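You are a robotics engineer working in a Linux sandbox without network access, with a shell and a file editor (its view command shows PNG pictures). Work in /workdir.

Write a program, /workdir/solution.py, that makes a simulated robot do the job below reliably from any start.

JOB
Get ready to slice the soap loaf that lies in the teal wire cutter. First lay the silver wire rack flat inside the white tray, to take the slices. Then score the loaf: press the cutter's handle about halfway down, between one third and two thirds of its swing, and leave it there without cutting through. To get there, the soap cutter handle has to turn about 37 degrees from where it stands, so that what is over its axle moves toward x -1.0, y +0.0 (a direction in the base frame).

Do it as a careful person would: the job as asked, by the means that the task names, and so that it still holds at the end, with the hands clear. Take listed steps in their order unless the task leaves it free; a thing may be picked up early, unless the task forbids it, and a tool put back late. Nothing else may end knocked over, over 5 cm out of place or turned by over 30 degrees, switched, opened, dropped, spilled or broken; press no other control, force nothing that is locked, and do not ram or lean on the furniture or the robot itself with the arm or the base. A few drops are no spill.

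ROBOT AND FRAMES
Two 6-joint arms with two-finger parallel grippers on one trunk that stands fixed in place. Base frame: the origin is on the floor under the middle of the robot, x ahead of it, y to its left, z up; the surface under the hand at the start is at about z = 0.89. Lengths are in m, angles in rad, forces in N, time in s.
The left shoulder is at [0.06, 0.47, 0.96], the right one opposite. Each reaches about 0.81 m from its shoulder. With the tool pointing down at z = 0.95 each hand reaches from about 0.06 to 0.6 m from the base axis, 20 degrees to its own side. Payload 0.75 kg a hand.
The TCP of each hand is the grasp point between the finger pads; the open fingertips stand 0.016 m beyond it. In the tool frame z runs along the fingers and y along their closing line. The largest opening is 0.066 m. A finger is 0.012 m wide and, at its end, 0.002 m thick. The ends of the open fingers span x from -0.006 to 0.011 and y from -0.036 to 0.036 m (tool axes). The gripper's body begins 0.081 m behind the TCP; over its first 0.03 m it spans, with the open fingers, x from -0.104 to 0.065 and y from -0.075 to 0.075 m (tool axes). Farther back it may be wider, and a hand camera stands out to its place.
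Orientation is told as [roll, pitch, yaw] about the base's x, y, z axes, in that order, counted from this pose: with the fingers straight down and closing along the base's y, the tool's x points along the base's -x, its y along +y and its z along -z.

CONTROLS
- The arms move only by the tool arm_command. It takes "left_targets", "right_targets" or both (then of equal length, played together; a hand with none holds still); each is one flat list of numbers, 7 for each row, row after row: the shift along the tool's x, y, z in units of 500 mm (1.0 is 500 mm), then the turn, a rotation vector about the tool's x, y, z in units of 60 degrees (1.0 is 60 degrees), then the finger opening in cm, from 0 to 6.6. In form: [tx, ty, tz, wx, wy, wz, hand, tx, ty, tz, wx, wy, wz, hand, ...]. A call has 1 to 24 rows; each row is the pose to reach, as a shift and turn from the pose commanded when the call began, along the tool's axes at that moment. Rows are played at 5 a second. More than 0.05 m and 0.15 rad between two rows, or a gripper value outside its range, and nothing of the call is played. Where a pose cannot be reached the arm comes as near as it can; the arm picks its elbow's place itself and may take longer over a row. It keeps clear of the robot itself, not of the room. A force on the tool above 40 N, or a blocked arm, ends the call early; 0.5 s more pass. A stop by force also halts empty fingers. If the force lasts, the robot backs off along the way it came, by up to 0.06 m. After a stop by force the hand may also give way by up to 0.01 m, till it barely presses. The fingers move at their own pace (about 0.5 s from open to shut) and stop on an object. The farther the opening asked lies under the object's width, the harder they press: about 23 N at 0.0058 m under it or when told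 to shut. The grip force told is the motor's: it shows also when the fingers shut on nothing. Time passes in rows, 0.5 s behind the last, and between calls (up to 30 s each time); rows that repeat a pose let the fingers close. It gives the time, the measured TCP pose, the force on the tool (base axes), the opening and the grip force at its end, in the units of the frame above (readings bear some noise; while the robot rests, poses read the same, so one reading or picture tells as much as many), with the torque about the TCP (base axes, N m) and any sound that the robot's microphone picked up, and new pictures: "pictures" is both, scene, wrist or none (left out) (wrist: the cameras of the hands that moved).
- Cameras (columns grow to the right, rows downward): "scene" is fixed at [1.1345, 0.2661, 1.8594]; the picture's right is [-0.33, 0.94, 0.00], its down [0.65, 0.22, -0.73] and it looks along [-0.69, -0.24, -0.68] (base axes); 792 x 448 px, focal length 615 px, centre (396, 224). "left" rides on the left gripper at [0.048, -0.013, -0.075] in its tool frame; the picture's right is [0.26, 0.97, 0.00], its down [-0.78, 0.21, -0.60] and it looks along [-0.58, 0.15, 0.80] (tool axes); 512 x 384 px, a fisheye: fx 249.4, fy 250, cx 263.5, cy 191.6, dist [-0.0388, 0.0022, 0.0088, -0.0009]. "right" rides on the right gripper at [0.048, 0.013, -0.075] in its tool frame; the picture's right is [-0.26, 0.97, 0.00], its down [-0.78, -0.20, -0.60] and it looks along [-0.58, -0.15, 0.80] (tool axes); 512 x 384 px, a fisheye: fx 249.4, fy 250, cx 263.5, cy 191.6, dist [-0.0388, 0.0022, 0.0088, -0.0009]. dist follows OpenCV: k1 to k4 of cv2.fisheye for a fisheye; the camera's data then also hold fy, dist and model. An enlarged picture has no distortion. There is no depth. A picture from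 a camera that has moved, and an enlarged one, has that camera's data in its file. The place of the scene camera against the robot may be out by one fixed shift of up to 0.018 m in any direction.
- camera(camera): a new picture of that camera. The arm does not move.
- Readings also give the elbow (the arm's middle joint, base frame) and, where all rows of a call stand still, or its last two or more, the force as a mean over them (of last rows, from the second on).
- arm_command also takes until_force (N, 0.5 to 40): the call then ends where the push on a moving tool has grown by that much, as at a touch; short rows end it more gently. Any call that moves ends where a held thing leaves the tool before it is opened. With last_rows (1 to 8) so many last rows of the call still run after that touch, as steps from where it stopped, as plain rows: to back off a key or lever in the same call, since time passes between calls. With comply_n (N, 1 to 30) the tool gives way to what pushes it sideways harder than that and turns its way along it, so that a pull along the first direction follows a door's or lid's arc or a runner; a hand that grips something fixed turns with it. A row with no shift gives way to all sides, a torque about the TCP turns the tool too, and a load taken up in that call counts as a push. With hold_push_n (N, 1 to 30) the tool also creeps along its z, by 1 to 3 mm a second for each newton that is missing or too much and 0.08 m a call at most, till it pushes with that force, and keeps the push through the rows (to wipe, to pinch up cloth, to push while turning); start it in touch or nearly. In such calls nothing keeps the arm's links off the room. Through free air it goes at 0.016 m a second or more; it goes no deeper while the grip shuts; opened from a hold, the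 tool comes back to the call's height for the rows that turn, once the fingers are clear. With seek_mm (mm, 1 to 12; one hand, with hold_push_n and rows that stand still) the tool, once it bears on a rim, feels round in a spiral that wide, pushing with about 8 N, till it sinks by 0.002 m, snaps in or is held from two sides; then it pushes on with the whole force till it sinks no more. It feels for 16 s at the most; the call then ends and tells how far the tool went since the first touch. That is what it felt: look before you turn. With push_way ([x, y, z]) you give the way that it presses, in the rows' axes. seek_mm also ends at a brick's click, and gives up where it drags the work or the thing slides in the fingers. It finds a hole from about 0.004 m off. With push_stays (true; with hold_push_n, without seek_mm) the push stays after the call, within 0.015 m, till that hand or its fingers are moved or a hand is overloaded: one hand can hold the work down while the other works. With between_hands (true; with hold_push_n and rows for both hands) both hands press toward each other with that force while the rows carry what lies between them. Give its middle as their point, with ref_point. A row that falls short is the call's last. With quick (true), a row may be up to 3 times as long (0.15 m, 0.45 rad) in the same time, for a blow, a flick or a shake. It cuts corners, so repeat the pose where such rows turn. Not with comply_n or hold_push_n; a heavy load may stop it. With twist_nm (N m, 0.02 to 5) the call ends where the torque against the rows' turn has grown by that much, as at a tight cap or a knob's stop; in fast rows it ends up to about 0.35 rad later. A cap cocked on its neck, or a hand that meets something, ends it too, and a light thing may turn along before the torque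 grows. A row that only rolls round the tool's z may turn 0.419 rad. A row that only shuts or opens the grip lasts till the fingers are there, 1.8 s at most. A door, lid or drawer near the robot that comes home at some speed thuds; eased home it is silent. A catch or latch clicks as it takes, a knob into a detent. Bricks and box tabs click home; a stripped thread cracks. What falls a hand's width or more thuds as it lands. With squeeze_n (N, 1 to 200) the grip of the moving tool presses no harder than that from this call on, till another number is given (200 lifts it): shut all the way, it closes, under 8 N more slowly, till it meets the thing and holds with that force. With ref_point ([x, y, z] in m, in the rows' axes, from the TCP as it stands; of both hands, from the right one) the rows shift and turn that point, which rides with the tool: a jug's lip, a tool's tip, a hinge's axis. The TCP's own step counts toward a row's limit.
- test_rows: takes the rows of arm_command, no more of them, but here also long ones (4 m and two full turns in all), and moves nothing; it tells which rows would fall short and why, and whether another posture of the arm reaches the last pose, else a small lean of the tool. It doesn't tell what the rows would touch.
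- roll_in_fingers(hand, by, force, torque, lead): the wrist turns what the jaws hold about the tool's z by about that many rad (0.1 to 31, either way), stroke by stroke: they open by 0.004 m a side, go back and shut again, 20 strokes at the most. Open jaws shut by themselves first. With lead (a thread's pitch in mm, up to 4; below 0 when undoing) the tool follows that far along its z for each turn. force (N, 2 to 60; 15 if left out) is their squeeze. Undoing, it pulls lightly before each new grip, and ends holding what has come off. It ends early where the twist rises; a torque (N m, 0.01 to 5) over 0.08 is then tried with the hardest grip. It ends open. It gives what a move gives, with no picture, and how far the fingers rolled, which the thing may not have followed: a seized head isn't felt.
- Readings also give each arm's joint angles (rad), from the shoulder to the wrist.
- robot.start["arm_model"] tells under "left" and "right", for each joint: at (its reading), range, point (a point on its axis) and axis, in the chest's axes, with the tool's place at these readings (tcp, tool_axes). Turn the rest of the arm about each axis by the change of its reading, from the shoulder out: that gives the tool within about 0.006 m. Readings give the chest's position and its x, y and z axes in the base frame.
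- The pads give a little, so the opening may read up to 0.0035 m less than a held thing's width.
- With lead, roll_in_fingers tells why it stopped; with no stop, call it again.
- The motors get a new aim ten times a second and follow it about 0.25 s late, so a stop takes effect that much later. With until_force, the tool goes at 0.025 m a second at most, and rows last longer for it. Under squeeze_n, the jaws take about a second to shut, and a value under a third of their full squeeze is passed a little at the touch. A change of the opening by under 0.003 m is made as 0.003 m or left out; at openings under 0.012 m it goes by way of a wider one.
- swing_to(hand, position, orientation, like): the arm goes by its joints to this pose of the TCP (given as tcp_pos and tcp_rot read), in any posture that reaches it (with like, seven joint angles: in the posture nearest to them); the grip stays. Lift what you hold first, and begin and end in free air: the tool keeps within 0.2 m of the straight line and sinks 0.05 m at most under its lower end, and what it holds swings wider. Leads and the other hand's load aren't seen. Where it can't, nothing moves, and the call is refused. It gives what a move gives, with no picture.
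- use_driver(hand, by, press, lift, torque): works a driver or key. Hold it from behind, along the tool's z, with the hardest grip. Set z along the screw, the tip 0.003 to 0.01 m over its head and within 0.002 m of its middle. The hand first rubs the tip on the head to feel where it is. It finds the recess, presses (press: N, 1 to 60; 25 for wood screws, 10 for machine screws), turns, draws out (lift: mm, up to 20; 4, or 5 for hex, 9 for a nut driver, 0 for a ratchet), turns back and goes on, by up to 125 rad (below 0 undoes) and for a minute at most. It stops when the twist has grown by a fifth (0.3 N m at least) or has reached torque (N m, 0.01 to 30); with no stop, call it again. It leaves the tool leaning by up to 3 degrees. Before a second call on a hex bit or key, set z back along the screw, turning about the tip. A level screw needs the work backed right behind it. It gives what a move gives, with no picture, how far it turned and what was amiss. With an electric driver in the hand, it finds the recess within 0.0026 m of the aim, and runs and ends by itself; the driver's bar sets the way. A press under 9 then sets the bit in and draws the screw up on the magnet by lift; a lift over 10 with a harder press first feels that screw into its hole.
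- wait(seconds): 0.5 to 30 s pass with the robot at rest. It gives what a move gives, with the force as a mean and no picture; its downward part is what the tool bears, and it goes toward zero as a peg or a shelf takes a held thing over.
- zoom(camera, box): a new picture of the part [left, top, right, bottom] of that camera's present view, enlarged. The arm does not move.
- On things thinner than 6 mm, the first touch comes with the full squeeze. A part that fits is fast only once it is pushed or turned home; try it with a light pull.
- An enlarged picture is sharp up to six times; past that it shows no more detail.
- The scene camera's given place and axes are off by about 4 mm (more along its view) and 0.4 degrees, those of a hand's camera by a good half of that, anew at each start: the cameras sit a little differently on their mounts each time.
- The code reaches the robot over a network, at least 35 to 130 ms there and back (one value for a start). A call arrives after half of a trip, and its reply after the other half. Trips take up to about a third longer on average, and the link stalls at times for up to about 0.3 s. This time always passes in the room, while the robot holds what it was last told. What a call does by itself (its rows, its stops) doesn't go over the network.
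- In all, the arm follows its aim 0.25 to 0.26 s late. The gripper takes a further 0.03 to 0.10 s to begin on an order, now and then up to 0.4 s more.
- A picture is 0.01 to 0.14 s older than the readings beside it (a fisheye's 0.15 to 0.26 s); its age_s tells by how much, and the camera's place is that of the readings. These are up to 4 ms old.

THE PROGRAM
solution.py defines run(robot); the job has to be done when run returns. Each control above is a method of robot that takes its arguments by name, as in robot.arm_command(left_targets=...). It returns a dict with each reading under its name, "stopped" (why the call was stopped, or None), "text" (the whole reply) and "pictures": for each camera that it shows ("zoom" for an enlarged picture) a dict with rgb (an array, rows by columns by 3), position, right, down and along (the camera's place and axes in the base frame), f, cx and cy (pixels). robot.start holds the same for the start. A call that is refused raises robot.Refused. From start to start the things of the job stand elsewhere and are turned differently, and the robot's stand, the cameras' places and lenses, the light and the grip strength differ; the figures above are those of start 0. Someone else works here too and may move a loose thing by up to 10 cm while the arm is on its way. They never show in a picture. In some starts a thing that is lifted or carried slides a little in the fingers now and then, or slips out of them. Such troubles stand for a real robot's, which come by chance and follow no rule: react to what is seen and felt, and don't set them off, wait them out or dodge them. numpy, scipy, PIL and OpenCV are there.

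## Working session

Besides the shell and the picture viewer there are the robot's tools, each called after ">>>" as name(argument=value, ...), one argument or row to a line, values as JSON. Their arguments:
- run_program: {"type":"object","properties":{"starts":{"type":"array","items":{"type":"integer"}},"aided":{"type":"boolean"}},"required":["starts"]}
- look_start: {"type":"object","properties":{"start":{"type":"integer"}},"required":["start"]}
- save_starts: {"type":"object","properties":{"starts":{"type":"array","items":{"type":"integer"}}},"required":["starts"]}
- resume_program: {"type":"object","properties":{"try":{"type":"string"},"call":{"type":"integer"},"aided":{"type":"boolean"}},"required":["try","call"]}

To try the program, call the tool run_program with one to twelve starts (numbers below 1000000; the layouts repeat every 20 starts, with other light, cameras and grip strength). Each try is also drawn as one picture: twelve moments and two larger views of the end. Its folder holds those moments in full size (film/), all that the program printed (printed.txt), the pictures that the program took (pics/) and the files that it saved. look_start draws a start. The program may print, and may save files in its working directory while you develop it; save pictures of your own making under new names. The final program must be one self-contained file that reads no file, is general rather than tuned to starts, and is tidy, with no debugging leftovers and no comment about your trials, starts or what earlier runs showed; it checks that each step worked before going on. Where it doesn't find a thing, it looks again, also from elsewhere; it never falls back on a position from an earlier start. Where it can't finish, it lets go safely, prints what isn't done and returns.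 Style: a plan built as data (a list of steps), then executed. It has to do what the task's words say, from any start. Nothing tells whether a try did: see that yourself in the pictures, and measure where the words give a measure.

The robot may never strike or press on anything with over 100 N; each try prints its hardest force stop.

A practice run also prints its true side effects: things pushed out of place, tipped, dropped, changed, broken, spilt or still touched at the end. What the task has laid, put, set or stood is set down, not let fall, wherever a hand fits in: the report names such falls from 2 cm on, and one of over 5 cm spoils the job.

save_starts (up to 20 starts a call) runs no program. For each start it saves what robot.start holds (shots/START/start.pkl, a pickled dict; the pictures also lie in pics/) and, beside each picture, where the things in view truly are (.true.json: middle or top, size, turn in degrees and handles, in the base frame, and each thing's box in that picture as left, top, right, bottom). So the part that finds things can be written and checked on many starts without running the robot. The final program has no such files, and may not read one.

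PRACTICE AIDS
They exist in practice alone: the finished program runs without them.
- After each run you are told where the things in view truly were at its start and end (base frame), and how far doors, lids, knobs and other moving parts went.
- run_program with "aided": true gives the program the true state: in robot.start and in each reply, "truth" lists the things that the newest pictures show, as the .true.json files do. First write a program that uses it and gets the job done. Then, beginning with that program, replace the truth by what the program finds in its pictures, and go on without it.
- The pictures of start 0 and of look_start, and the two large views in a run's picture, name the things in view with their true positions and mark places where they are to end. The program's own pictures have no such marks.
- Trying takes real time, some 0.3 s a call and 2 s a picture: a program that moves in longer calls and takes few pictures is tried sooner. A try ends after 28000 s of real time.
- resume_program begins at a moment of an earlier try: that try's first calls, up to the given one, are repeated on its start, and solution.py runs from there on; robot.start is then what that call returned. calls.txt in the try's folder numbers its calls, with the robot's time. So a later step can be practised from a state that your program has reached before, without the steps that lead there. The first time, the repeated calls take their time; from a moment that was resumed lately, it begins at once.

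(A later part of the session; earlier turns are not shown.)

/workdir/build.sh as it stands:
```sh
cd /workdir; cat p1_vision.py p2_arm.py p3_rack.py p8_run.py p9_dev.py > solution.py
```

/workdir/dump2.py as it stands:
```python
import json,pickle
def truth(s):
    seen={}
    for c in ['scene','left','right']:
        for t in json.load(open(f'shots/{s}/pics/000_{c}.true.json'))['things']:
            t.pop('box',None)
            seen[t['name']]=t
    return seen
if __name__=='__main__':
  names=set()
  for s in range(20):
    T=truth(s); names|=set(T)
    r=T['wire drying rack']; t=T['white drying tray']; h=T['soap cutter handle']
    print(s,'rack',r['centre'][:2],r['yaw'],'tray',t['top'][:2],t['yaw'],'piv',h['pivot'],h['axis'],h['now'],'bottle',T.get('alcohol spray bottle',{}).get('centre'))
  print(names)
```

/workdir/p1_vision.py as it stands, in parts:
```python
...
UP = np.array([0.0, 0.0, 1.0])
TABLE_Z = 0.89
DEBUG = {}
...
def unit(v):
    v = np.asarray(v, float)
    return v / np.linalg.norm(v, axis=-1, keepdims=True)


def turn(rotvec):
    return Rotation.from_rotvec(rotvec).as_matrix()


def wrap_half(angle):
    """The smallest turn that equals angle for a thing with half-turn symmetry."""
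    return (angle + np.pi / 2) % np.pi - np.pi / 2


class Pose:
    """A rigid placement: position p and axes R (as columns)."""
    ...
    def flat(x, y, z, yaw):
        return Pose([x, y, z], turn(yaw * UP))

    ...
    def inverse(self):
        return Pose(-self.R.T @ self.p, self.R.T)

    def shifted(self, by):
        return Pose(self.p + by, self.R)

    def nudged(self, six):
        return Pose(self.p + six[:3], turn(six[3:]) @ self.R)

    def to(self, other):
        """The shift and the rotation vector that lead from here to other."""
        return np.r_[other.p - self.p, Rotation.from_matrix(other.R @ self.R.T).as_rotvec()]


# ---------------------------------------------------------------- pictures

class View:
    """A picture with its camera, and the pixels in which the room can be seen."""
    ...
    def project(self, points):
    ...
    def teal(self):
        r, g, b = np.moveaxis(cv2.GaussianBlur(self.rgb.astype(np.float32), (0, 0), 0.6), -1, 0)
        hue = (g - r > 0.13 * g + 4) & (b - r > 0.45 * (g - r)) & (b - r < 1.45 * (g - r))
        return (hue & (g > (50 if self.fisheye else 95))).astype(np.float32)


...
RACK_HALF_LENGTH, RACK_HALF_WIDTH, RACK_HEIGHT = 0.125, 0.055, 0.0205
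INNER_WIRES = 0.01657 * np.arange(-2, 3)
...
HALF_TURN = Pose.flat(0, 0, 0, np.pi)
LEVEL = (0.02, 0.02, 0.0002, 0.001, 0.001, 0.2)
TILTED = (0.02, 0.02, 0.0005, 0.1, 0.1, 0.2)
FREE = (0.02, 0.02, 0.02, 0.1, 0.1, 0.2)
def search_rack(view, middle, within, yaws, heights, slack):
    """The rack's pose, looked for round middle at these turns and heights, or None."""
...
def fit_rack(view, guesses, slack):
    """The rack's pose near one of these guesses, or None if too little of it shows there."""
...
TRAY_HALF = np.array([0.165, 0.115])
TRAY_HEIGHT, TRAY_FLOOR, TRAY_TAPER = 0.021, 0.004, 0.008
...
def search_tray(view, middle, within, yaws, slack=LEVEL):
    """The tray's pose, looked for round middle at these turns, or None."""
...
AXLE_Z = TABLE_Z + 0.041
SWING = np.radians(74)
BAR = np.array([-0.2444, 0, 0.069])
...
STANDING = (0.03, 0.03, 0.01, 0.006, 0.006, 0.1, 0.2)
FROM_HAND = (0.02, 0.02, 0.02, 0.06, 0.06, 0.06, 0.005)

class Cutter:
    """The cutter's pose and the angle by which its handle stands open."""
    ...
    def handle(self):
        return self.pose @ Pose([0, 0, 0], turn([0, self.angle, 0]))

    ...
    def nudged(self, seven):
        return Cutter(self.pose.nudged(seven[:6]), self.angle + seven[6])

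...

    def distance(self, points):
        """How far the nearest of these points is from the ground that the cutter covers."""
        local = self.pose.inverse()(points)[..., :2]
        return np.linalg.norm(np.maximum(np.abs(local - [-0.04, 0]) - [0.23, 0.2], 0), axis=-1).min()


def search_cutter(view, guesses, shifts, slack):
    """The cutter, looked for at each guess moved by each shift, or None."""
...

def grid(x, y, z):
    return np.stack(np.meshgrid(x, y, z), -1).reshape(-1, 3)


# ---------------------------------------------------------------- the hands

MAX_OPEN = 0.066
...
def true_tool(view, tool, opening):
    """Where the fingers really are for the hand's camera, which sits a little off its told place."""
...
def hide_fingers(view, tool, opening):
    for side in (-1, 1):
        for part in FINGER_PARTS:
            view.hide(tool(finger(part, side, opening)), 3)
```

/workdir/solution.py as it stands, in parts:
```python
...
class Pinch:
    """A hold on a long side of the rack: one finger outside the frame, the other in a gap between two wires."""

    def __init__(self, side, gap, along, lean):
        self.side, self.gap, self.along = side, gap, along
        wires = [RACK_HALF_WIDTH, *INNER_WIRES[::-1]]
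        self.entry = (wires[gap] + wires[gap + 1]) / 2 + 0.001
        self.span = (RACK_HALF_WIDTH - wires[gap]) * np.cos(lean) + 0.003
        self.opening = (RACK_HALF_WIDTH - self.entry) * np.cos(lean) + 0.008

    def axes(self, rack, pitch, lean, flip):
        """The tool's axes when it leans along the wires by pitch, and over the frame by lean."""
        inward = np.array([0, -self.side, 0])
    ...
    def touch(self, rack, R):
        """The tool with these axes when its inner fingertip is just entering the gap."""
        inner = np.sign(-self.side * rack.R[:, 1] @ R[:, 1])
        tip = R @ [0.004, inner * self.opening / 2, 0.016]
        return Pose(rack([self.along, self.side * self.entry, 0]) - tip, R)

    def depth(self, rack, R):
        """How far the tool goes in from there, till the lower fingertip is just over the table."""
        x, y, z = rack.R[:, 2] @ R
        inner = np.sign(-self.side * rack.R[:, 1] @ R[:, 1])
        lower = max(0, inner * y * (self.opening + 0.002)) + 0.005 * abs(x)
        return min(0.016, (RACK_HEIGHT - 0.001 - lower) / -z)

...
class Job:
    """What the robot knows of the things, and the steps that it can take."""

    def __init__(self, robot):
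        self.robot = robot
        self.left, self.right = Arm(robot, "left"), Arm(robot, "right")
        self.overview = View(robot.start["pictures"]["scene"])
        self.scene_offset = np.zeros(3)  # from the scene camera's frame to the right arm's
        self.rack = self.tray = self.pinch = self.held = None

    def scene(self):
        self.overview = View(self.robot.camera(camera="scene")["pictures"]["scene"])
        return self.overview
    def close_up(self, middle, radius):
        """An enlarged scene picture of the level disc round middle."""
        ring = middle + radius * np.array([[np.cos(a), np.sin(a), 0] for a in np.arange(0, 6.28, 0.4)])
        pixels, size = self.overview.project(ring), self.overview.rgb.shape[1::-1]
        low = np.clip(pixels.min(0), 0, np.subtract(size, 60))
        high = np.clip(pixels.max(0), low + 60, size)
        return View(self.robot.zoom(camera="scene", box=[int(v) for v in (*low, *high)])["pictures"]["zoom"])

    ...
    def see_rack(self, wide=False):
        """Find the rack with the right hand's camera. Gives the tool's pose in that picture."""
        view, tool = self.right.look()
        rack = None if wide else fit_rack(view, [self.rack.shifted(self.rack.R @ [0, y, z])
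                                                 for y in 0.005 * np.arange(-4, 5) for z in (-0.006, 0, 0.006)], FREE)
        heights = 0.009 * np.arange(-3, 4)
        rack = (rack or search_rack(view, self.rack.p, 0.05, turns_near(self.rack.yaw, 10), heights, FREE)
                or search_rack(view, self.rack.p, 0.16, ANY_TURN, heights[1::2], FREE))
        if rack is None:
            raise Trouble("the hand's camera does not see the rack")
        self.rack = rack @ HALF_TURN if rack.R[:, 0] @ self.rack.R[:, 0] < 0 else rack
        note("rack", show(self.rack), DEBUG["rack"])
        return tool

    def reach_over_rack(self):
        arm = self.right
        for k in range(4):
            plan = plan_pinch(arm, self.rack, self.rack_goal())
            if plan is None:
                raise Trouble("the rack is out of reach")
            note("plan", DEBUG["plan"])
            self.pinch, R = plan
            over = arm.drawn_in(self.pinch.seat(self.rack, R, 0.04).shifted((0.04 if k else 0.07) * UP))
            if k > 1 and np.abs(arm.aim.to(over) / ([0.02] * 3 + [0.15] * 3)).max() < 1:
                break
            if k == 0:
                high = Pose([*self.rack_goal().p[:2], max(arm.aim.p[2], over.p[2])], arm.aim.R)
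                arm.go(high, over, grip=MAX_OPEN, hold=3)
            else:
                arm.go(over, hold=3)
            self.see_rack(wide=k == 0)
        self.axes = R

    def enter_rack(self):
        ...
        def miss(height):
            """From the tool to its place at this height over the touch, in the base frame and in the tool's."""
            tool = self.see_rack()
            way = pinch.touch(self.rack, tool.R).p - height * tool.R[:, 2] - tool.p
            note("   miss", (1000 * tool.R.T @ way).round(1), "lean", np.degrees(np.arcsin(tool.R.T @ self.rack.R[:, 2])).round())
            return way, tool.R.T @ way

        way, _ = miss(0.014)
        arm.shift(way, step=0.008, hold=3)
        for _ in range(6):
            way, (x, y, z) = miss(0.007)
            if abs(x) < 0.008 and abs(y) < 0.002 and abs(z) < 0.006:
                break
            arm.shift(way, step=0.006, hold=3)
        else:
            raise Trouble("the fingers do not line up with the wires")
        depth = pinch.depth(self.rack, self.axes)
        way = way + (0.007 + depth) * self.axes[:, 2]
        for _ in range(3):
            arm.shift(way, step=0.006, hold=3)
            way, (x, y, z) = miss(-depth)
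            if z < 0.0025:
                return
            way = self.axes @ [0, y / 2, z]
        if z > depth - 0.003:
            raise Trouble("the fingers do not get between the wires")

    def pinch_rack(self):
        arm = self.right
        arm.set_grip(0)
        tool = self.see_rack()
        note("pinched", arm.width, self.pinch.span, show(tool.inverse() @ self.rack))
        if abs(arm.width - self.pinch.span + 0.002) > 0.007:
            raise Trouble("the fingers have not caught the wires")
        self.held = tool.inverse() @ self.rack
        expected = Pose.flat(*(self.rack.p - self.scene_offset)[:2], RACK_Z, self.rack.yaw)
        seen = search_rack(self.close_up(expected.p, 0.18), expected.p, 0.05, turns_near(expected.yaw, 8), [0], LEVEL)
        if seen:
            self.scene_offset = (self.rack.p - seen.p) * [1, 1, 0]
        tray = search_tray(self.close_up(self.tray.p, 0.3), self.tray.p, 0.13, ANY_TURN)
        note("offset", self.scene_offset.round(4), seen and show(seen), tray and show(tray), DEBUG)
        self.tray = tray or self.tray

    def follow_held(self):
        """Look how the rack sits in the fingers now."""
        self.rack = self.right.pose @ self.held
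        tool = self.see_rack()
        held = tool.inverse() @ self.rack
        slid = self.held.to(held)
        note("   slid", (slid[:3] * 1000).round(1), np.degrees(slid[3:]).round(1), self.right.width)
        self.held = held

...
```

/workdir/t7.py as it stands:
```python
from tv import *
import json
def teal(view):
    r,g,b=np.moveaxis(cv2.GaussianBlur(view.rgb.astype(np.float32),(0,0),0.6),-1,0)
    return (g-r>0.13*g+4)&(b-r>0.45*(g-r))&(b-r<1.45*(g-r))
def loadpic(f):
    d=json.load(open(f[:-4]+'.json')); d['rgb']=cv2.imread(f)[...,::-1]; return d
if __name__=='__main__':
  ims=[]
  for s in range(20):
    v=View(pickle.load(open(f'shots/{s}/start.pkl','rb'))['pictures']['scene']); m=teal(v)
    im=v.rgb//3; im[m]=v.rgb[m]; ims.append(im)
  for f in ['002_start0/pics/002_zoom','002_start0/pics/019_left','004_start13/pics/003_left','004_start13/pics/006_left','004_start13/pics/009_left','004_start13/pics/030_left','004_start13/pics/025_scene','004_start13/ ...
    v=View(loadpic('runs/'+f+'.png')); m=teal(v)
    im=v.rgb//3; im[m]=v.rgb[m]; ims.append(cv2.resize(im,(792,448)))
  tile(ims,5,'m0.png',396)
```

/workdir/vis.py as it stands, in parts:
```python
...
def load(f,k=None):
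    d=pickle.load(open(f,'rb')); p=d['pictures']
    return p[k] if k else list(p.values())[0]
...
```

```bash
cd /workdir && python - <<'EOF'
s=open('p1_vision.py').read()
s=s.replace('''        r, g, b = np.moveaxis(cv2.GaussianBlur(self.rgb.astype(np.float32), (0, 0), 0.6), -1, 0)
''','''        """1 on teal pixels, once the light's colour cast is taken out."""
        image = cv2.GaussianBlur(self.rgb.astype(np.float32), (0, 0), 0.6)
        greys = image[(image.min(2) > np.maximum(25, 0.7 * image.max(2))) & (image.max(2) < 245)]
        cast = np.median(greys / greys[:, 1:2], axis=0) if len(greys) else 1
        r, g, b = np.moveaxis(image / cast, -1, 0)
''')
s=s.replace('''    def distance(self, points):
        """How far the nearest of these points is from the ground that the cutter covers."""''','''    def distance(self, points):
        """How far the nearest of these points is from the ground that the cutter covers."""''')
open('p1_vision.py','w').write(s)
EOF
python t9.py 2>&1 | sed 's/np.float64//g' | awk '{print $1,$(NF-6),$(NF-3),$(NF-2),$(NF-1)}' | tr -d '()' | tr '\n' ';'
cat > p2_arm.py <<'EOF'


# ---------------------------------------------------------------- the arms

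class Trouble(Exception):
    """A step did not work out."""


HAND_DOWN = np.diag([-1.0, 1.0, -1.0])
SHOULDERS = {"left": np.array([0.06, 0.47, 0.96]), "right": np.array([0.06, -0.47, 0.96])}
UPPER_ARM, FOREARM, HAND = 0.306, 0.300, 0.2
BODY_CORNERS = np.array([[x, side * y, -0.081] for side in (-1, 1)
                         for x, y in [(-0.104, 0.025), (-0.035, 0.075), (0.035, 0.075), (0.065, 0.03)]])


class Arm:
    """One arm with its commanded pose (aim), its readings and its camera."""

    def __init__(self, robot, hand):
        self.robot, self.hand, self.reading = robot, hand, robot.start
        self.shoulder = SHOULDERS[hand]
        self.aim = self.pose
        self.park = self.pose.shifted(0.035 * UP)
        self.grip = min(MAX_OPEN, self.width)
        view = View(robot.start["pictures"][hand])
        self.tool_for_camera = view.pose.inverse() @ true_tool(view, self.pose, self.width)

    @property
    def pose(self):
        angles = self.reading[self.hand + "_tcp_rot"]
        return Pose(self.reading[self.hand + "_tcp_pos"], Rotation.from_euler("xyz", angles).as_matrix() @ HAND_DOWN)

    @property
    def width(self):
        return self.reading[self.hand + "_grip_width"]

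    def stretch(self, pose):
        return np.linalg.norm(pose.p - HAND * pose.R[:, 2] - self.shoulder)

    def wrist_angles(self, pose):
        """Forearm roll, wrist bend and hand roll at this pose, elbow up."""
        wrist = pose.p - HAND * pose.R[:, 2] - self.shoulder
        d = np.linalg.norm(wrist)
        side = unit(np.cross(UP, wrist))
        droop = np.arccos(min(1, (FOREARM ** 2 + d ** 2 - UPPER_ARM ** 2) / (2 * FOREARM * d)))
        forearm = turn(droop * side) @ wrist / d
        _, y, z = pose.R.T
        hinge = np.cross(forearm, z)
        return (np.arctan2(z @ side, z @ np.cross(side, forearm)), np.arccos(np.clip(forearm @ z, -1, 1)),
                np.arctan2(np.cross(hinge, y) @ z, hinge @ y))

    def reaches(self, pose, limit):
        if not 0.15 < self.stretch(pose) < limit:
            return False
        roll, bend, twist = self.wrist_angles(pose)
        return abs(roll) < 2.6 and 0.2 < bend < 2.15 and abs(twist) < 2.4

    def drawn_in(self, pose, limit):
        """This pose, brought toward the shoulder till the wrist is no farther from it than limit."""
        wrist = pose.p - HAND * pose.R[:, 2] - self.shoulder
        excess = np.linalg.norm(wrist[:2]) - np.sqrt(max(limit ** 2 - wrist[2] ** 2, 0.01))
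        return pose.shifted(-max(excess, 0) * unit(wrist * [1, 1, 0]))

    def route(self, goals, step, hold=0):
        """Rows that lead from the aim straight through these goals, and rest there."""
        poses, at = [], self.aim
        for goal in goals:
            way = at.to(goal)
            n = int(np.ceil(max(np.linalg.norm(way[:3]) / step, np.linalg.norm(way[3:]) / min(0.13, 5 * step), 1)))
            poses += [self.drawn_in(at.nudged(way * k / n), 0.602) for k in range(1, n + 1)]
            at = goal
        return poses + poses[-1:] * hold

    def play(self, poses, grip=None, **options):
        """Run through these poses. Gives the reason of a stop, or None."""
        self.grip = self.grip if grip is None else float(np.clip(grip, 0, MAX_OPEN))
        for first in range(0, len(poses), 24):
            part, rows = poses[first:first + 24], []
            for pose in part:
                step = self.aim.to(pose)
                rows += [*self.aim.R.T @ step[:3] / 0.5, *self.aim.R.T @ step[3:] / (np.pi / 3), round(100 * self.grip, 3)]
            try:
                self.reading = self.robot.arm_command(**{self.hand + "_targets": [float(v) for v in rows]}, **options)
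            except self.robot.Refused as refusal:
                return f"refused ({refusal})"
            self.aim, stopped = part[-1], self.reading["stopped"]
            off = self.aim.to(self.pose)
            note_move(self, off, stopped)
            if not stopped and (np.linalg.norm(off[:3]) > 0.05 or np.linalg.norm(off[3:]) > 0.25):
                stopped = "it fell short"
            if stopped:
                self.aim = self.pose
                return stopped
        return None

    def go(self, *goals, grip=None, step=0.03, hold=3):
        """Move through these goals; a stop on the way is trouble."""
        stopped = self.play(self.route(goals, step, hold), grip)
        if stopped:
            raise Trouble(f"the {self.hand} arm was stopped: {stopped}")

    def shift(self, by, **options):
        self.go(self.aim.shifted(by), **options)

    def withdraw(self, *goals, grip=None, step=0.03):
        """Move away through these goals; after a stop, take them up again one by one."""
        if self.play(self.route(goals, step, 1), grip):
            for goal in goals:
                if self.play(self.route([goal], step / 2, 1)):
                    return

    def set_grip(self, opening):
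        for _ in range(2):
            if not self.play([self.aim] * 4, opening):
                return

    def look(self):
        """A picture from the hand, and the tool's pose as that picture has it."""
        view = View(self.robot.camera(camera=self.hand)["pictures"][self.hand])
        tool = view.pose @ self.tool_for_camera
        hide_fingers(view, tool, self.width)
        return view, tool
EOF
cat > p3_rack.py <<'EOF'


# ---------------------------------------------------------------- holds

RACK_Z = TABLE_Z + RACK_HEIGHT
TRAY_Z = TABLE_Z + TRAY_HEIGHT
ANY_TURN = np.radians(np.arange(0, 180, 2))
RACK_BORDER = np.r_[grid(RACK_HALF_LENGTH * np.linspace(-1, 1, 11), [-RACK_HALF_WIDTH, RACK_HALF_WIDTH], [0]),
                    grid([-RACK_HALF_LENGTH, RACK_HALF_LENGTH], [-0.02, 0.02], [0])]
CARRY_LIFT = 0.038


def turns_near(yaw, degrees):
    return yaw + np.radians(np.arange(-degrees, degrees + 1, 2))


def beyond_rim(tray, points):
    """How far each point lies outside the tray's rim; below zero inside it."""
    return (np.abs(tray.inverse()(points)[..., :2]) - TRAY_HALF).max(-1)


class Pinch:
    """A hold on a long side of the rack: one finger outside the frame, the other in a gap between two wires.

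    With one inner wire in the hold the rack can be lifted; by the frame alone it can only be slid.
    """

    def __init__(self, inner_wires, side, along, lean):
        self.lifts, self.side, self.along, self.lean = inner_wires > 0, side, along, lean
        wires = [RACK_HALF_WIDTH, *INNER_WIRES[::-1]]
        self.entry = (wires[inner_wires] + wires[inner_wires + 1]) / 2 + 0.001
        self.span = (RACK_HALF_WIDTH - wires[inner_wires]) * np.cos(lean) + 0.003
        self.opening = (RACK_HALF_WIDTH - self.entry) * np.cos(lean) + 0.008

    def axes(self, rack, pitch, flip):
        """The tool's axes when it leans over the frame, and along the wires by pitch."""
        inward = np.array([0, -self.side, 0])
        z = np.cos(pitch) * (np.sin(self.lean) * inward - np.cos(self.lean) * UP) + [np.sin(pitch), 0, 0]
        y = flip * (np.cos(self.lean) * inward + np.sin(self.lean) * UP)
        return rack.R @ np.column_stack([np.cross(y, z), y, z])

    def touch(self, rack, R):
        """The tool with these axes when its inner fingertip is just entering the gap."""
        inner = np.sign(-self.side * rack.R[:, 1] @ R[:, 1])
        tip = R @ [0.004, inner * self.opening / 2, 0.016]
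        return Pose(rack([self.along, self.side * self.entry, 0]) - tip, R)

    def depth(self, rack, R):
        """How far the tool goes in from there, till the lower fingertip is just over the table."""
        x, y, z = rack.R[:, 2] @ R
        inner = np.sign(-self.side * rack.R[:, 1] @ R[:, 1])
        lower = max(0, inner * y * (self.opening + 0.002)) + 0.005 * abs(x)
        return min(0.016, (RACK_HEIGHT - 0.001 - lower) / -z)

    def seat(self, rack, R, back=0.0):
        return self.touch(rack, R).shifted((self.depth(rack, R) - back) * R[:, 2])


def plan_pinch(arm, rack, goal, pinches, tray, cutter):
    """The most upright of these pinches that takes the rack to its goal, with the tool's axes; or None."""
    options = []
    for pinch in pinches:
        fingers = rack(grid([pinch.along], pinch.side * np.linspace(pinch.entry, RACK_HALF_WIDTH + 0.012, 5), [0]))
        on_rim = np.abs(beyond_rim(tray, fingers)).min() < 0.008
        for pitch in np.radians(np.arange(-42, 43, 3)):
            cost = pitch ** 2 + 4 * (pinch.lean - 0.1) ** 2 + 8 * abs(pinch.along) + on_rim
            options += [(cost, pinch, pitch, flip) for flip in (-1, 1)]
    swing = wrap_half(goal.yaw - rack.yaw)
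    best, least = None, np.inf
    for cost, pinch, pitch, flip in sorted(options, key=lambda o: o[0]):
        if cost > least:
            break
        seat = pinch.seat(rack, pinch.axes(rack, pitch, flip))
        if not (arm.reaches(seat, 0.584) and arm.reaches(seat.shifted(-0.03 * seat.R[:, 2]), 0.592)):
            continue
        later = [Pose(rack.p + share * (goal.p - rack.p) + CARRY_LIFT * UP, turn(share * swing * UP) @ rack.R)
                 @ rack.inverse() @ seat for share in (0.5, 1)]
        headroom = rack.inverse()(seat(BODY_CORNERS))[:, 2].min()
        room = min(cutter.distance(pose(BODY_CORNERS)) for pose in [seat, *later])
        cost += 10 * max(0, 0.03 - headroom) + 10 * max(0, 0.04 - room) + 0.02 * abs(arm.wrist_angles(seat)[2])
        if cost < least and headroom > 0.005 and room > 0.01 and all(arm.reaches(pose, 0.6) for pose in later):
            best, least = (pinch, seat.R), cost
            DEBUG["plan"] = (pinch.lifts, pinch.side, pinch.along, round(np.degrees(pitch)), round(np.degrees(pinch.lean)), flip, round(headroom, 3), round(room, 3))
    return best


def nearer_place(arm, rack, tray, cutter):
    """Where to slide the rack so that it can be lifted: nearer to the arm, clear of the tray and the cutter."""
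    def room(pose):
        return np.array([beyond_rim(tray, pose(RACK_BORDER)).min() - 0.01, cutter.distance(pose(RACK_BORDER))])

    needed = np.minimum(room(rack) - 0.001, 0.02)
    best, least = rack, np.inf
    for shift in grid(0.02 * np.arange(-8, 1), 0.02 * np.arange(-4, 3), [0]):
        for swing in wrap_half(tray.yaw - rack.yaw) * np.array([0, 0.5, 1]):
            path = [Pose(rack.p + share * shift, turn(share * swing * UP) @ rack.R) for share in (0.25, 0.5, 0.75, 1)]
            sides = path[-1](grid([0], [-RACK_HALF_WIDTH, RACK_HALF_WIDTH], [0]))
            reach = np.linalg.norm((sides - arm.shoulder)[:, :2], axis=1).min()
            cost = max(reach, 0.585) + 0.3 * np.linalg.norm(shift) + 0.02 * abs(swing)
            if cost < least and all((room(pose) >= needed).all() for pose in path):
                best, least = path[-1], cost
    return best


def bar_hold(cutter, along):
    """The left tool's pose on the handle's bar: from above and behind, with its camera looking along the bar."""
    rise, slant = np.radians([50, 25])
    z = np.array([np.sin(rise) * np.cos(slant), -np.sin(slant), -np.cos(rise) * np.cos(slant)])
    y = np.array([np.cos(rise), 0, np.sin(rise)])
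    return Pose(cutter.handle(BAR + [0, along, 0]), cutter.pose.R @ np.column_stack([np.cross(y, z), y, z]))


# ---------------------------------------------------------------- the job

WORK_AREA = np.array([0.52, -0.25, 0.0])
CUTTER_AREA = np.array([0.6, 0.15, AXLE_Z])
LOOKOUTS = np.array([[0.1, 0.15, 0], [0.0, 0.2, 0], [0.05, 0.29, 0]])  # ahead of and inward from the parked hand


class Job:
    """What the robot knows of the things, and the steps that it can take.

    The tray and the cutter are kept as the scene camera has them, the rack as the right arm has it.
    """

    def __init__(self, robot):
        self.robot = robot
        self.left, self.right = Arm(robot, "left"), Arm(robot, "right")
        self.overview = self.cutter = self.tray = self.rack = None
        self.offset = np.zeros(3)  # from the scene camera's frame to the right arm's
        self.pinch = self.axes = self.target = self.held = None
        self.lifting_lean = 19  # degrees; with more lean the rack twists out of the pinch
        self.along = self.bar_offset = None

    # ------------------------------------------------------------ looking

    def scene(self):
        self.overview = View(self.robot.camera(camera="scene")["pictures"]["scene"])

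    def close_up(self, middle, radius):
        """An enlarged scene picture of the level disc round middle."""
        ring = middle + radius * np.array([[np.cos(a), np.sin(a), 0] for a in np.arange(0, 6.28, 0.4)])
        pixels, size = self.overview.project(ring), self.overview.rgb.shape[1::-1]
        low = np.clip(pixels.min(0), 0, np.subtract(size, 60))
        high = np.clip(pixels.max(0), low + 60, size)
        return View(self.robot.zoom(camera="scene", box=[int(v) for v in (*low, *high)])["pictures"]["zoom"])

    def find(self, name, search, arm, middle):
        """Search the scene picture, then enlarged parts of it, then this hand's pictures from several places."""
        found = search(self.overview)
        for shift in ([0, 0, 0], [0.12, -0.12, 0], [0.12, 0.12, 0]):
            found = found or search(self.close_up(middle + shift, 0.3))
        if found:
            return found
        try:
            for lookout in LOOKOUTS:
                arm.go(arm.park.shifted(lookout * [1, -np.sign(arm.shoulder[1]), 1]), grip=MAX_OPEN)
                view, _ = arm.look()
                view.pose = view.pose.shifted(-self.offset)
                found = search(view)
                if found:
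                    return found
        finally:
            arm.withdraw(arm.park)
        raise Trouble(f"the {name} is not to be seen")

    def find_cutter(self):
        def search(view):
            guesses = [Cutter(Pose.flat(*CUTTER_AREA, yaw), angle)
                       for yaw in np.radians(np.arange(-30, 31, 10)) for angle in SWING * np.array([1, 0.85, 0.7, 0.55, 0.4])]
            shifts = grid(0.02 * np.arange(-10, 11), 0.02 * np.arange(-18, 19), [0])
            return search_cutter(view, guesses, shifts, FROM_AFAR if view.fisheye else STANDING)

        self.scene()
        self.cutter = self.find("cutter", search, self.left, CUTTER_AREA)
        note("cutter", show(self.cutter.pose), round(np.degrees(self.cutter.angle), 1), DEBUG["cutter"])

    def survey(self):
        """Find the cutter, the tray and the rack."""
        self.find_cutter()
        tray_area, rack_area = WORK_AREA + [-0.06, 0, TRAY_Z], WORK_AREA + [0.04, 0, RACK_Z]

        def tray_in(view):
            return search_tray(view, tray_area, 0.36, ANY_TURN, FREE if view.fisheye else LEVEL)

        def rack_in(view):
            heights, slack = (0.012 * np.arange(-1, 3), FREE) if view.fisheye else ([0], TILTED)
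            return search_rack(view, rack_area, 0.36, ANY_TURN, heights, slack)

        tray = self.find("tray", tray_in, self.right, tray_area)
        tray = Pose.flat(*tray.p[:2], TRAY_Z, tray.yaw)
        close = self.close_up(tray.p, 0.24)
        self.tray = search_tray(close, tray.p, 0.03, turns_near(tray.yaw, 4)) or tray
        note("tray", show(tray), show(self.tray), DEBUG["tray"])
        rack = (self.pinch and search_rack(close, self.rack_goal().p - self.offset, 0.13, ANY_TURN, [0], TILTED)
                or self.find("rack", rack_in, self.right, rack_area))
        self.rack = rack.shifted(self.offset)
        note("rack in scene", show(rack), DEBUG["rack"], "beyond rim", self.over_rim().max().round(3))

    def follow_tray(self):
        """Look whether the tray is still where it was."""
        tray = search_tray(self.close_up(self.tray.p, 0.32), self.tray.p, 0.13, ANY_TURN)
        note("tray now", tray and show(tray), DEBUG["tray"])
        if tray and (np.linalg.norm(tray.p - self.tray.p) > 0.012 or abs(wrap_half(tray.yaw - self.tray.yaw)) > 0.07):
            self.tray = tray

    def see_rack(self, wide=False):
        """Find the rack with the right hand's camera. Gives the tool's pose in that picture."""
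        view, tool = self.right.look()
        nearby = [self.rack.shifted(self.rack.R @ by) for by in grid([0], 0.005 * np.arange(-4, 5), [-0.006, 0, 0.006])]
        heights = 0.009 * np.arange(-3, 4)
        rack = ((not wide and fit_rack(view, nearby, FREE))
                or search_rack(view, self.rack.p, 0.05, turns_near(self.rack.yaw, 10), heights, FREE)
                or search_rack(view, self.rack.p, 0.16, ANY_TURN, heights[1::2], FREE))
        if rack is None:
            raise Trouble("the hand's camera does not see the rack")
        self.rack = rack @ HALF_TURN if rack.R[:, 0] @ self.rack.R[:, 0] < 0 else rack
        note("rack", show(self.rack), DEBUG["rack"])
        return tool

    # ------------------------------------------------------------ the rack

    def over_rim(self):
        return beyond_rim(self.tray.shifted(self.offset), self.rack(RACK_BORDER))

    def rack_lies_in_tray(self):
        return self.over_rim().max() < -0.008 and self.rack.tilt < np.radians(7)

    def rack_goal(self):
        return Pose.flat(*self.tray.p[:2], RACK_Z + TRAY_FLOOR, self.tray.yaw).shifted(self.offset)

    def above_tray(self, z, R):
        """A place where the right hand can turn freely."""
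        return Pose([*self.rack_goal().p[:2], z], R)

    def choose_pinch(self):
        """Plan to lift the rack into the tray or, where it lies too far out for that, to slide it nearer."""
        tray = self.tray.shifted(self.offset)
        cutter = Cutter(self.cutter.pose.shifted(self.offset), self.cutter.angle)

        def plan(inner_wires, alongs, most_lean):
            pinches = [Pinch(inner_wires, side, along, lean) for side in (-1, 1) for along in alongs
                       for lean in np.radians(np.arange(-5, most_lean + 1, 3))]
            return plan_pinch(self.right, self.rack, self.target, pinches, tray, cutter)

        self.target = self.rack_goal()
        found = plan(1, (-0.015, 0, 0.015), self.lifting_lean)
        if found is None:
            self.target = nearer_place(self.right, self.rack, tray, cutter)
            found = plan(0, (-0.055, -0.03, 0, 0.03, 0.055), 55)
        if found is None:
            raise Trouble("the rack is out of reach")
        self.pinch, self.axes = found
        note("plan", DEBUG["plan"], show(self.target))

    def reach_over_rack(self):
        arm = self.right
        for k in range(4):
            self.choose_pinch()
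            over = arm.drawn_in(self.pinch.seat(self.rack, self.axes, 0.04).shifted((0.04 if k else 0.07) * UP), 0.586)
            way = arm.aim.to(over)
            if k > 1 and np.linalg.norm(way[:3]) < 0.025 and np.linalg.norm(way[3:]) < 0.2:
                return
            detour = [self.above_tray(1.08, over.R)] if k == 0 or np.linalg.norm(way[3:]) > 0.8 else []
            if k == 0:
                detour.insert(0, self.above_tray(1.16, arm.aim.R))
            arm.go(*detour, over, grip=MAX_OPEN)
            self.see_rack(wide=k == 0)
        self.choose_pinch()

    def enter_rack(self):
        """Steer the open fingers into their places by the hand's camera."""
        arm, pinch, planned = self.right, self.pinch, self.rack

        def miss(height):
            """From the tool to its place at this height over the touch, in the base frame and in the tool's."""
            tool = self.see_rack()
            if np.linalg.norm(self.rack.p - planned.p) > 0.035 or abs(wrap_half(self.rack.yaw - planned.yaw)) > 0.15:
                raise Trouble("the rack has moved")
            way = pinch.touch(self.rack, tool.R).p - height * tool.R[:, 2] - tool.p
            note("   miss", (1000 * tool.R.T @ way).round(1), "lean", np.degrees(np.arcsin(tool.R.T @ self.rack.R[:, 2])).round())
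            return way, tool.R.T @ way

        arm.go(pinch.touch(self.rack, self.axes).shifted(-0.025 * self.axes[:, 2]), grip=pinch.opening, step=0.015)
        way, _ = miss(0.014)
        for _ in range(7):
            arm.shift(way, step=0.007)
            way, (x, y, z) = miss(0.007)
            if abs(x) < 0.008 and abs(y) < 0.002 and abs(z) < 0.006:
                break
        else:
            raise Trouble("the fingers do not line up with the wires")
        depth = pinch.depth(self.rack, self.axes)
        way = way + (0.007 + depth) * self.axes[:, 2]
        for _ in range(3):
            arm.shift(way, step=0.006)
            way, (x, y, z) = miss(-depth)
            if z < 0.0025:
                return
            way = self.axes @ [0, y / 2, z]
        if z > depth - 0.005:
            raise Trouble("the fingers do not get between the wires")

    def pinch_rack(self):
        arm = self.right
        arm.set_grip(0)
        self.held = arm.pose.inverse() @ self.rack
        self.held = self.see_rack().inverse() @ self.rack
        note("pinched", arm.width, round(self.pinch.span, 4), show(self.held))
        if abs(arm.width - self.pinch.span + 0.002) > 0.007:
            raise Trouble("the fingers have not caught the wires")

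    def match_frames(self):
        """The pinched rack, seen by both cameras, tells how the scene camera sits against the arm."""
        self.follow_tray()
        if self.over_rim().min() > 0:
            expected = Pose.flat(*(self.rack.p - self.offset)[:2], RACK_Z, self.rack.yaw)
            seen = search_rack(self.close_up(expected.p, 0.18), expected.p, 0.04, turns_near(expected.yaw, 8), [0], LEVEL)
            self.offset = self.rack.p - (seen or expected).p
            note("offset", self.offset.round(4), seen and show(seen), DEBUG["rack"])

    def bring_rack(self, place):
        """Move the held rack to this place, making up for the arm's sag."""
        arm = self.right
        goal = place @ self.held.inverse()
        for _ in range(3):
            arm.go(goal.shifted(np.clip(arm.aim.p[2] - arm.pose.p[2], 0, 0.035) * UP), step=0.014, hold=2)
            if arm.pose.p[2] > goal.p[2] - 0.005:
                break
        self.rack = arm.pose @ self.held

    def check_hold(self):
        """Look how the rack sits in the fingers now."""
        held = self.see_rack().inverse() @ self.rack
        slid = self.held.to(held)
        note("   slid", (slid[:3] * 1000).round(1), np.degrees(slid[3:]).round(1), self.right.width)
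        if np.linalg.norm(slid[3:]) > 0.3 or np.linalg.norm(slid[:3]) > 0.035 or self.right.width < self.pinch.span / 2:
            if self.pinch.lean > 0.2:
                self.lifting_lean = np.degrees(self.pinch.lean) - 2
            raise Trouble("the rack is slipping from the fingers")
        self.held = held

    def move_rack(self):
        """Carry the rack low over the rim to the tray's middle, or slide it nearer."""
        start = self.rack
        if not self.pinch.lifts:
            swing = wrap_half(self.target.yaw - start.yaw)
            for share in (0, 0.5, 1):
                shift = share * (self.target.p - start.p) * [1, 1, 0] + 0.006 * UP
                self.bring_rack(Pose(start.p + shift, turn(share * swing * UP) @ start.R))
            return
        on_rim = self.over_rim().min() < 0 < self.over_rim().max()
        place = Pose([*start.p[:2], RACK_Z + self.offset[2] + CARRY_LIFT], turn(start.yaw * UP) if on_rim else start.R)
        for _ in range(16):
            self.bring_rack(place)
            self.check_hold()
            if np.linalg.norm((self.rack_goal().p - place.p)[:2]) < 0.001:
                self.follow_tray()
            way, swing = (self.rack_goal().p - place.p) * [1, 1, 0], wrap_half(self.tray.yaw - place.yaw)
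            if np.linalg.norm(way) < 0.001 and abs(swing) < 0.01:
                return
            moved = place.shifted(np.clip(way, -0.075, 0.075))
            place = Pose(moved.p, turn(np.clip(swing, -0.45, 0.45) * UP) @ moved.R)
            if self.cutter.distance(place(RACK_BORDER) - self.offset) < 0.02 and np.linalg.norm(way) > 0.001:
                place = moved
        raise Trouble("the rack does not get over the tray")

    def lower_rack(self):
        """Go down till the rack is felt to stand."""
        arm = self.right
        self.rack = arm.pose @ self.held
        floor = RACK_Z + self.offset[2] + TRAY_FLOOR * (self.over_rim().max() < 0)

        def at_height(height):
            drop = (arm.pose @ self.held).p[2] - floor - height
            return Pose([*arm.aim.p[:2], min(arm.aim.p[2], arm.pose.p[2] - drop)], arm.aim.R)

        arm.play(arm.route([at_height(0.007)], 0.008, 2))
        for _ in range(2):
            touched = arm.play(arm.route([at_height(-0.018)], 0.004, 1), until_force=6)
            note("height", round((arm.pose @ self.held).p[2] - floor, 4))
            if not touched or (arm.pose @ self.held).p[2] < floor + 0.01:
                break

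    def leave_rack(self):
        """Set down what the right hand holds, open it and take it out of the way."""
        arm = self.right
        if self.held is not None:
            if arm.width > 0.001 or not self.pinch.lifts:
                self.lower_rack()
            arm.set_grip(self.pinch.span + 0.011)
            self.held = None
        if np.linalg.norm(arm.aim.p - arm.park.p) < 0.05:
            return
        out = Pose(arm.pose.p - 0.05 * arm.aim.R[:, 2] + 0.01 * UP, arm.aim.R)
        arm.withdraw(out, step=0.012)
        arm.withdraw(out.shifted(0.05 * UP), self.above_tray(1.08, out.R), self.above_tray(1.16, arm.park.R), arm.park)

    # ------------------------------------------------------------ the handle

    def handle_is_halfway(self):
        return 0.39 < self.cutter.angle / SWING < 0.62

    def bar_miss(self, back):
        """From the left tool to its place this far short of the bar, by the hand's camera."""
        view, tool = self.left.look()
        guess = Cutter(self.cutter.pose.shifted(self.bar_offset), self.cutter.angle)
        across = 0.008 * np.arange(-5, 6)
        seen = search_cutter(view, [guess], grid(across, [-0.02, 0, 0.02], across), FROM_HAND)
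        if seen is None:
            raise Trouble("the hand's camera does not see the handle")
        bar = bar_hold(seen, self.along).p
        self.bar_offset = bar - bar_hold(self.cutter, self.along).p
        way = bar - back * tool.R[:, 2] - tool.p
        note("bar", bar.round(4), DEBUG["cutter"], "miss", (1000 * tool.R.T @ way).round(1))
        return way

    def reach_handle(self):
        arm = self.left
        reached = [along for along in (0.06, 0.09, 0.12) if arm.reaches(bar_hold(self.cutter, along), 0.58)]
        self.along, self.bar_offset = min(reached, default=0.13), np.zeros(3)
        hold = bar_hold(self.cutter, self.along)
        if not arm.reaches(hold, 0.6):
            raise Trouble("the handle is out of reach")
        arm.go(hold.shifted(-0.11 * hold.R[:, 2]), grip=MAX_OPEN)
        way = self.bar_miss(0.05)
        for _ in range(4):
            arm.shift(way, step=0.015)
            way = self.bar_miss(0.05)
            if abs(way @ hold.R[:, 1]) < 0.005 and np.linalg.norm(way) < 0.02:
                arm.shift(way + 0.05 * hold.R[:, 2], step=0.012, grip=0.05)
                return
        raise Trouble("the fingers do not line up with the handle")

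    def grip_handle(self):
        arm = self.left
        way = self.bar_miss(0)
        way[1] = 0
        if np.linalg.norm(way) > 0.03:
            raise Trouble("the handle is not between the fingers")
        arm.shift(way, step=0.008, hold=2)
        arm.set_grip(0)
        if not 0.008 < arm.width < 0.025:
            raise Trouble("the fingers have not caught the handle")

    def press_handle(self):
        """Lead the bar along its arc till the hand's own travel shows half of the swing."""
        arm, cutter = self.left, self.cutter
        origin = arm.pose.p - cutter.handle(BAR)

        def angle_at(pose):
            x, _, z = cutter.pose.inverse()(pose.p - origin)
            return np.arctan2(z, -x) - np.arctan2(BAR[2], -BAR[0])

        for _ in range(5):
            left_over = angle_at(arm.pose) - SWING / 2
            note("angle", np.degrees(angle_at(arm.pose)).round(1), arm.width)
            if arm.width < 0.006:
                raise Trouble("the handle has slipped from the fingers")
            if abs(left_over) < np.radians(3.5):
                return
            angles = angle_at(arm.aim) - np.linspace(0, left_over, 2 + int(abs(left_over) / 0.035))[1:]
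            arc = [Pose(origin + Cutter(cutter.pose, angle).handle(BAR), arm.aim.R) for angle in angles]
            arm.play(arm.route(arc, 0.02, 2))
        raise Trouble("the handle does not come down")

    def leave_handle(self):
        """Open the left hand without a jerk on the handle and take it out of the way."""
        arm = self.left
        if np.linalg.norm(arm.aim.p - arm.park.p) < 0.05:
            return
        slack = Pose(arm.pose.p + 0.004 * UP, arm.aim.R)
        arm.withdraw(slack, step=0.008)
        arm.set_grip(0.056)
        out = slack.shifted(-0.09 * slack.R[:, 2] + 0.012 * UP)
        arm.withdraw(out, step=0.012)
        arm.withdraw(arm.park)
EOF
cat > p8_run.py <<'EOF'


# ---------------------------------------------------------------- the plan

Stage = namedtuple("Stage", "goal look is_done steps let_go attempts")

PLAN = [
    Stage(goal="lay the wire rack flat inside the tray",
          look=Job.survey,
          is_done=Job.rack_lies_in_tray,
          steps=[Job.reach_over_rack, Job.enter_rack, Job.pinch_rack, Job.match_frames, Job.move_rack],
          let_go=Job.leave_rack,
          attempts=8),
    Stage(goal="press the cutter's handle halfway down",
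          look=Job.find_cutter,
          is_done=Job.handle_is_halfway,
          steps=[Job.reach_handle, Job.grip_handle, Job.press_handle],
          let_go=Job.leave_handle,
          attempts=4),
]


def carry_out(job, stage):
    """Look, act and let go, till a look shows that the stage is done or its attempts are used up."""
    for attempts_left in range(stage.attempts, -1, -1):
        try:
            stage.look(job)
            if stage.is_done(job):
                return True
            for step in stage.steps if attempts_left else []:
                note("==", step.__name__)
                step(job)
        except (Trouble, job.robot.Refused) as trouble:
            note("TROUBLE", trouble)
            print(f"Trouble: {trouble}")
        finally:
            stage.let_go(job)
    return False


def run(robot):
    job = Job(robot)
    for index, stage in enumerate(PLAN):
        if not carry_out(job, stage):
            print("Not done: " + "; ".join(later.goal for later in PLAN[index:]))
            return
        print(f"Done: {stage.goal}")
EOF
cat > p9_dev.py <<'EOF'


np.set_printoptions(suppress=True, linewidth=200, legacy="1.25")
LOG = open("log.txt", "w")
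def note(*a):
    print(*a, file=LOG, flush=True)
def show(p):
    return f"[{p.p[0]:.4f} {p.p[1]:.4f} {p.p[2]:.4f} rpy {np.degrees(Rotation.from_matrix(p.R).as_euler('ZYX')[::-1]).round(1)}]"
def note_move(self, off, stopped):
    extra = [l for l in self.reading["text"].split("\n") if (":" not in l or "short" in l or "sound" in l or "heard" in l) and l != stopped]
    note(f"  {self.hand[0]} t={self.reading['time_s']} aim {self.aim.p.round(3)} off {(off[:3] * 1000).round()} {np.degrees(off[3:]).round()} d={self.stretch(self.aim):.3f} F={np.round(self.reading[self.hand + '_contact_force'])} w={self.width}", stopped or "", *extra)
EOF
python - <<'EOF'
s=open('/workdir/p1_vision.py').read()
s=s.replace('''FROM_HAND = (0.02''','''FROM_AFAR = (0.03, 0.03, 0.03, 0.06, 0.06, 0.1, 0.2)
FROM_HAND = (0.02''')
s=s.replace('''

def grid(x, y, z):
    return np.stack(np.meshgrid(x, y, z), -1).reshape(-1, 3)
''','')
s=s.replace('''def wrap_half(angle):''','''def grid(x, y, z):
    return np.stack(np.meshgrid(x, y, z), -1).reshape(-1, 3)


def wrap_half(angle):''')
open('/workdir/p1_vision.py','w').write(s)
EOF
sh build.sh; cat > t6.py <<'EOF'
from solution import *
import pickle,time
from dump2 import truth
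class Rb: pass
for s in range(20):
    rb=Rb(); rb.start=pickle.load(open(f'shots/{s}/start.pkl','rb')); j=Job(rb); T=truth(s); r=T['wire drying rack']; tr=T['white drying tray']
    j.rack=Pose.flat(*r['centre'][:2],RACK_Z,np.radians(r['yaw'])); j.tray=Pose.flat(*tr['top'][:2],TRAY_Z,np.radians(tr['yaw'])); j.cutter=Cutter(Pose.flat(*T['soap cutter handle']['pivot'],0),SWING)
    t=time.time()
    for k in range(3):
        j.choose_pinch(); print(s,DEBUG['plan'],round(time.time()-t,1),'' if j.pinch.lifts else show(j.rack)+show(j.target))
        if j.pinch.lifts: break
        j.rack=j.target
EOF
python t6.py
```

```text
0 75.8, 1.1775], 0.52, 0.75;1 73.4, 1.1833], 0.77, 0.92;2 74.6, 1.1804], 0.78, 0.97;3 74.1, 1.1852], 0.82, 0.95;4 73.7, 1.1832], 0.84, 0.95;5 73.9, 1.1848], 0.66, 0.95;6 74.1, 1.1844], 0.69, 0.89;7 73.6, 1.1823], 0.59, 0.76;8 74.5, 1.1847], 0.76, 0.95;9 74.5, 1.1911], 0.77, 0.94;10 74.5, 1.1851], 0.79, 0.94;11 74.8, 1.1811], 0.69, 0.86;12 74.0, 1.182], 0.77, 0.94;13 74.7, 1.1872], 0.76, 0.94;14 74.3, 1.1834], 0.62, 0.8;15 74.3, 1.1839], 0.55, 0.87;16 74.6, 1.1848], 0.82, 0.96;17 73.6, 1.1865], 0.56, 0.79;18 74.2, 1.1837], 0.73, 0.84;19 75.6, 1.1823], 0.51, 0.8;74 0.4], 0.0867, 1.186], 0.76,;74 0.5], 0.0865, 1.1866], 0.76,;68.9 0.4], 0.0854, 1.1869], 0.78,;62.3 0.0], 0.0831, 1.1838], 0.79,;56.2 0.2], 0.0847, 1.1753], 0.79,;49.6 0.3], 0.0855, 1.1647], 0.79,;43.7 0.3], 0.0855, 1.1523], 0.77,;37.8 0.3], 0.0848, 1.1381], 0.77,;38 0.3], 0.0847, 1.1386], 0.78,;003 74.0, 1.1767], 0.54, 0.87;003 74.0, 1.1782], 0.59, 0.88;003 74.0, 1.1779], 0.57, 0.87;003 74.0, 1.1783], 0.55, 0.87;006 74.0, 1.1825], 0.64, 0.9;006 74.0, 1.1825], 0.67, 0.92;006 74.0, 1.1825], 0.65, 0.91;006 74.0, 1.1826], 0.66, 0.92;009 74.0, 1.182], 0.44, 0.89;009 74.0, 1.182], 0.45, 0.91;009 74.0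, 1.1825], 0.43, 0.91;009 74.0, 1.1825], 0.43, 0.91;012 74.0, 1.1826], 0.46, 0.93;012 74.0, 1.1825], 0.45, 0.93;012 74.0, 1.1824], 0.44, 0.93;012 74.0, 1.192], 0.38, 0.82;026 37.8, 1.1345], 0.45, 0.96;026 37.8, 1.1345], 0.44, 0.96;026 37.8, 1.1261], 0.35, 0.65;026 37.8, 1.1344], 0.41, 0.96;030 38.0, 1.133], 0.62, 0.95;030 38.0, 1.133], 0.63, 0.95;030 38.0, 1.1329], 0.65, 0.95;030 38.0, 1.133], 0.65, 0.95;0 (True, -1, 0, 0, 7, -1, 0.07, 0.092) 0.0 
1 (True, -1, 0, -12, 16, -1, 0.051, 0.062) 0.0 
2 (True, -1, 0, 0, 10, -1, 0.067, 0.092) 0.0 
3 (True, 1, 0, 9, 10, -1, 0.061, 0.073) 0.0 
4 (True, 1, 0, 3, 7, -1, 0.069, 0.097) 0.0 
5 (False, -1, 0, 12, 28, -1, 0.028, 0.084) 0.4 [0.7060 -0.1470 0.9105 rpy [  0.   0. -53.]][0.6460 -0.2070 0.9105 rpy [  0.    0.  -71.5]]
5 (True, -1, 0, 0, 10, -1, 0.067, 0.092) 0.4 
6 (True, -1, 0, 12, 10, -1, 0.052, 0.111) 0.0 
7 (True, 1, 0, 0, 7, -1, 0.07, 0.084) 0.0 
8 (True, -1, 0, -12, 10, -1, 0.059, 0.068) 0.0 
9 (True, -1, 0, 0, 7, -1, 0.07, 0.084) 0.0 
10 (True, -1, 0, 0, 7, -1, 0.07, 0.053) 0.0 
11 (True, 1, 0.015, -33, 10, 1, 0.029, 0.072) 0.1 
12 (True, 1, 0, -12, 7, 1, 0.062, 0.093) 0.0 
13 (True, -1, 0, 18, 4, 1, 0.055, 0.117) 0.0 
14 (True, -1, 0, -9, 4, -1, 0.067, 0.04) 0.0 
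15 (True, -1, 0, 9, 13, -1, 0.056, 0.08) 0.0 
16 (True, -1, 0, -15, 7, -1, 0.058, 0.124) 0.0 
17 (True, -1, 0, -12, 13, 1, 0.051, 0.108) 0.0 
18 (True, -1, 0, -27, 10, -1, 0.039, 0.102) 0.1 
19 (True, -1, 0, 0, 7, -1, 0.07, 0.092) 0.0 
```

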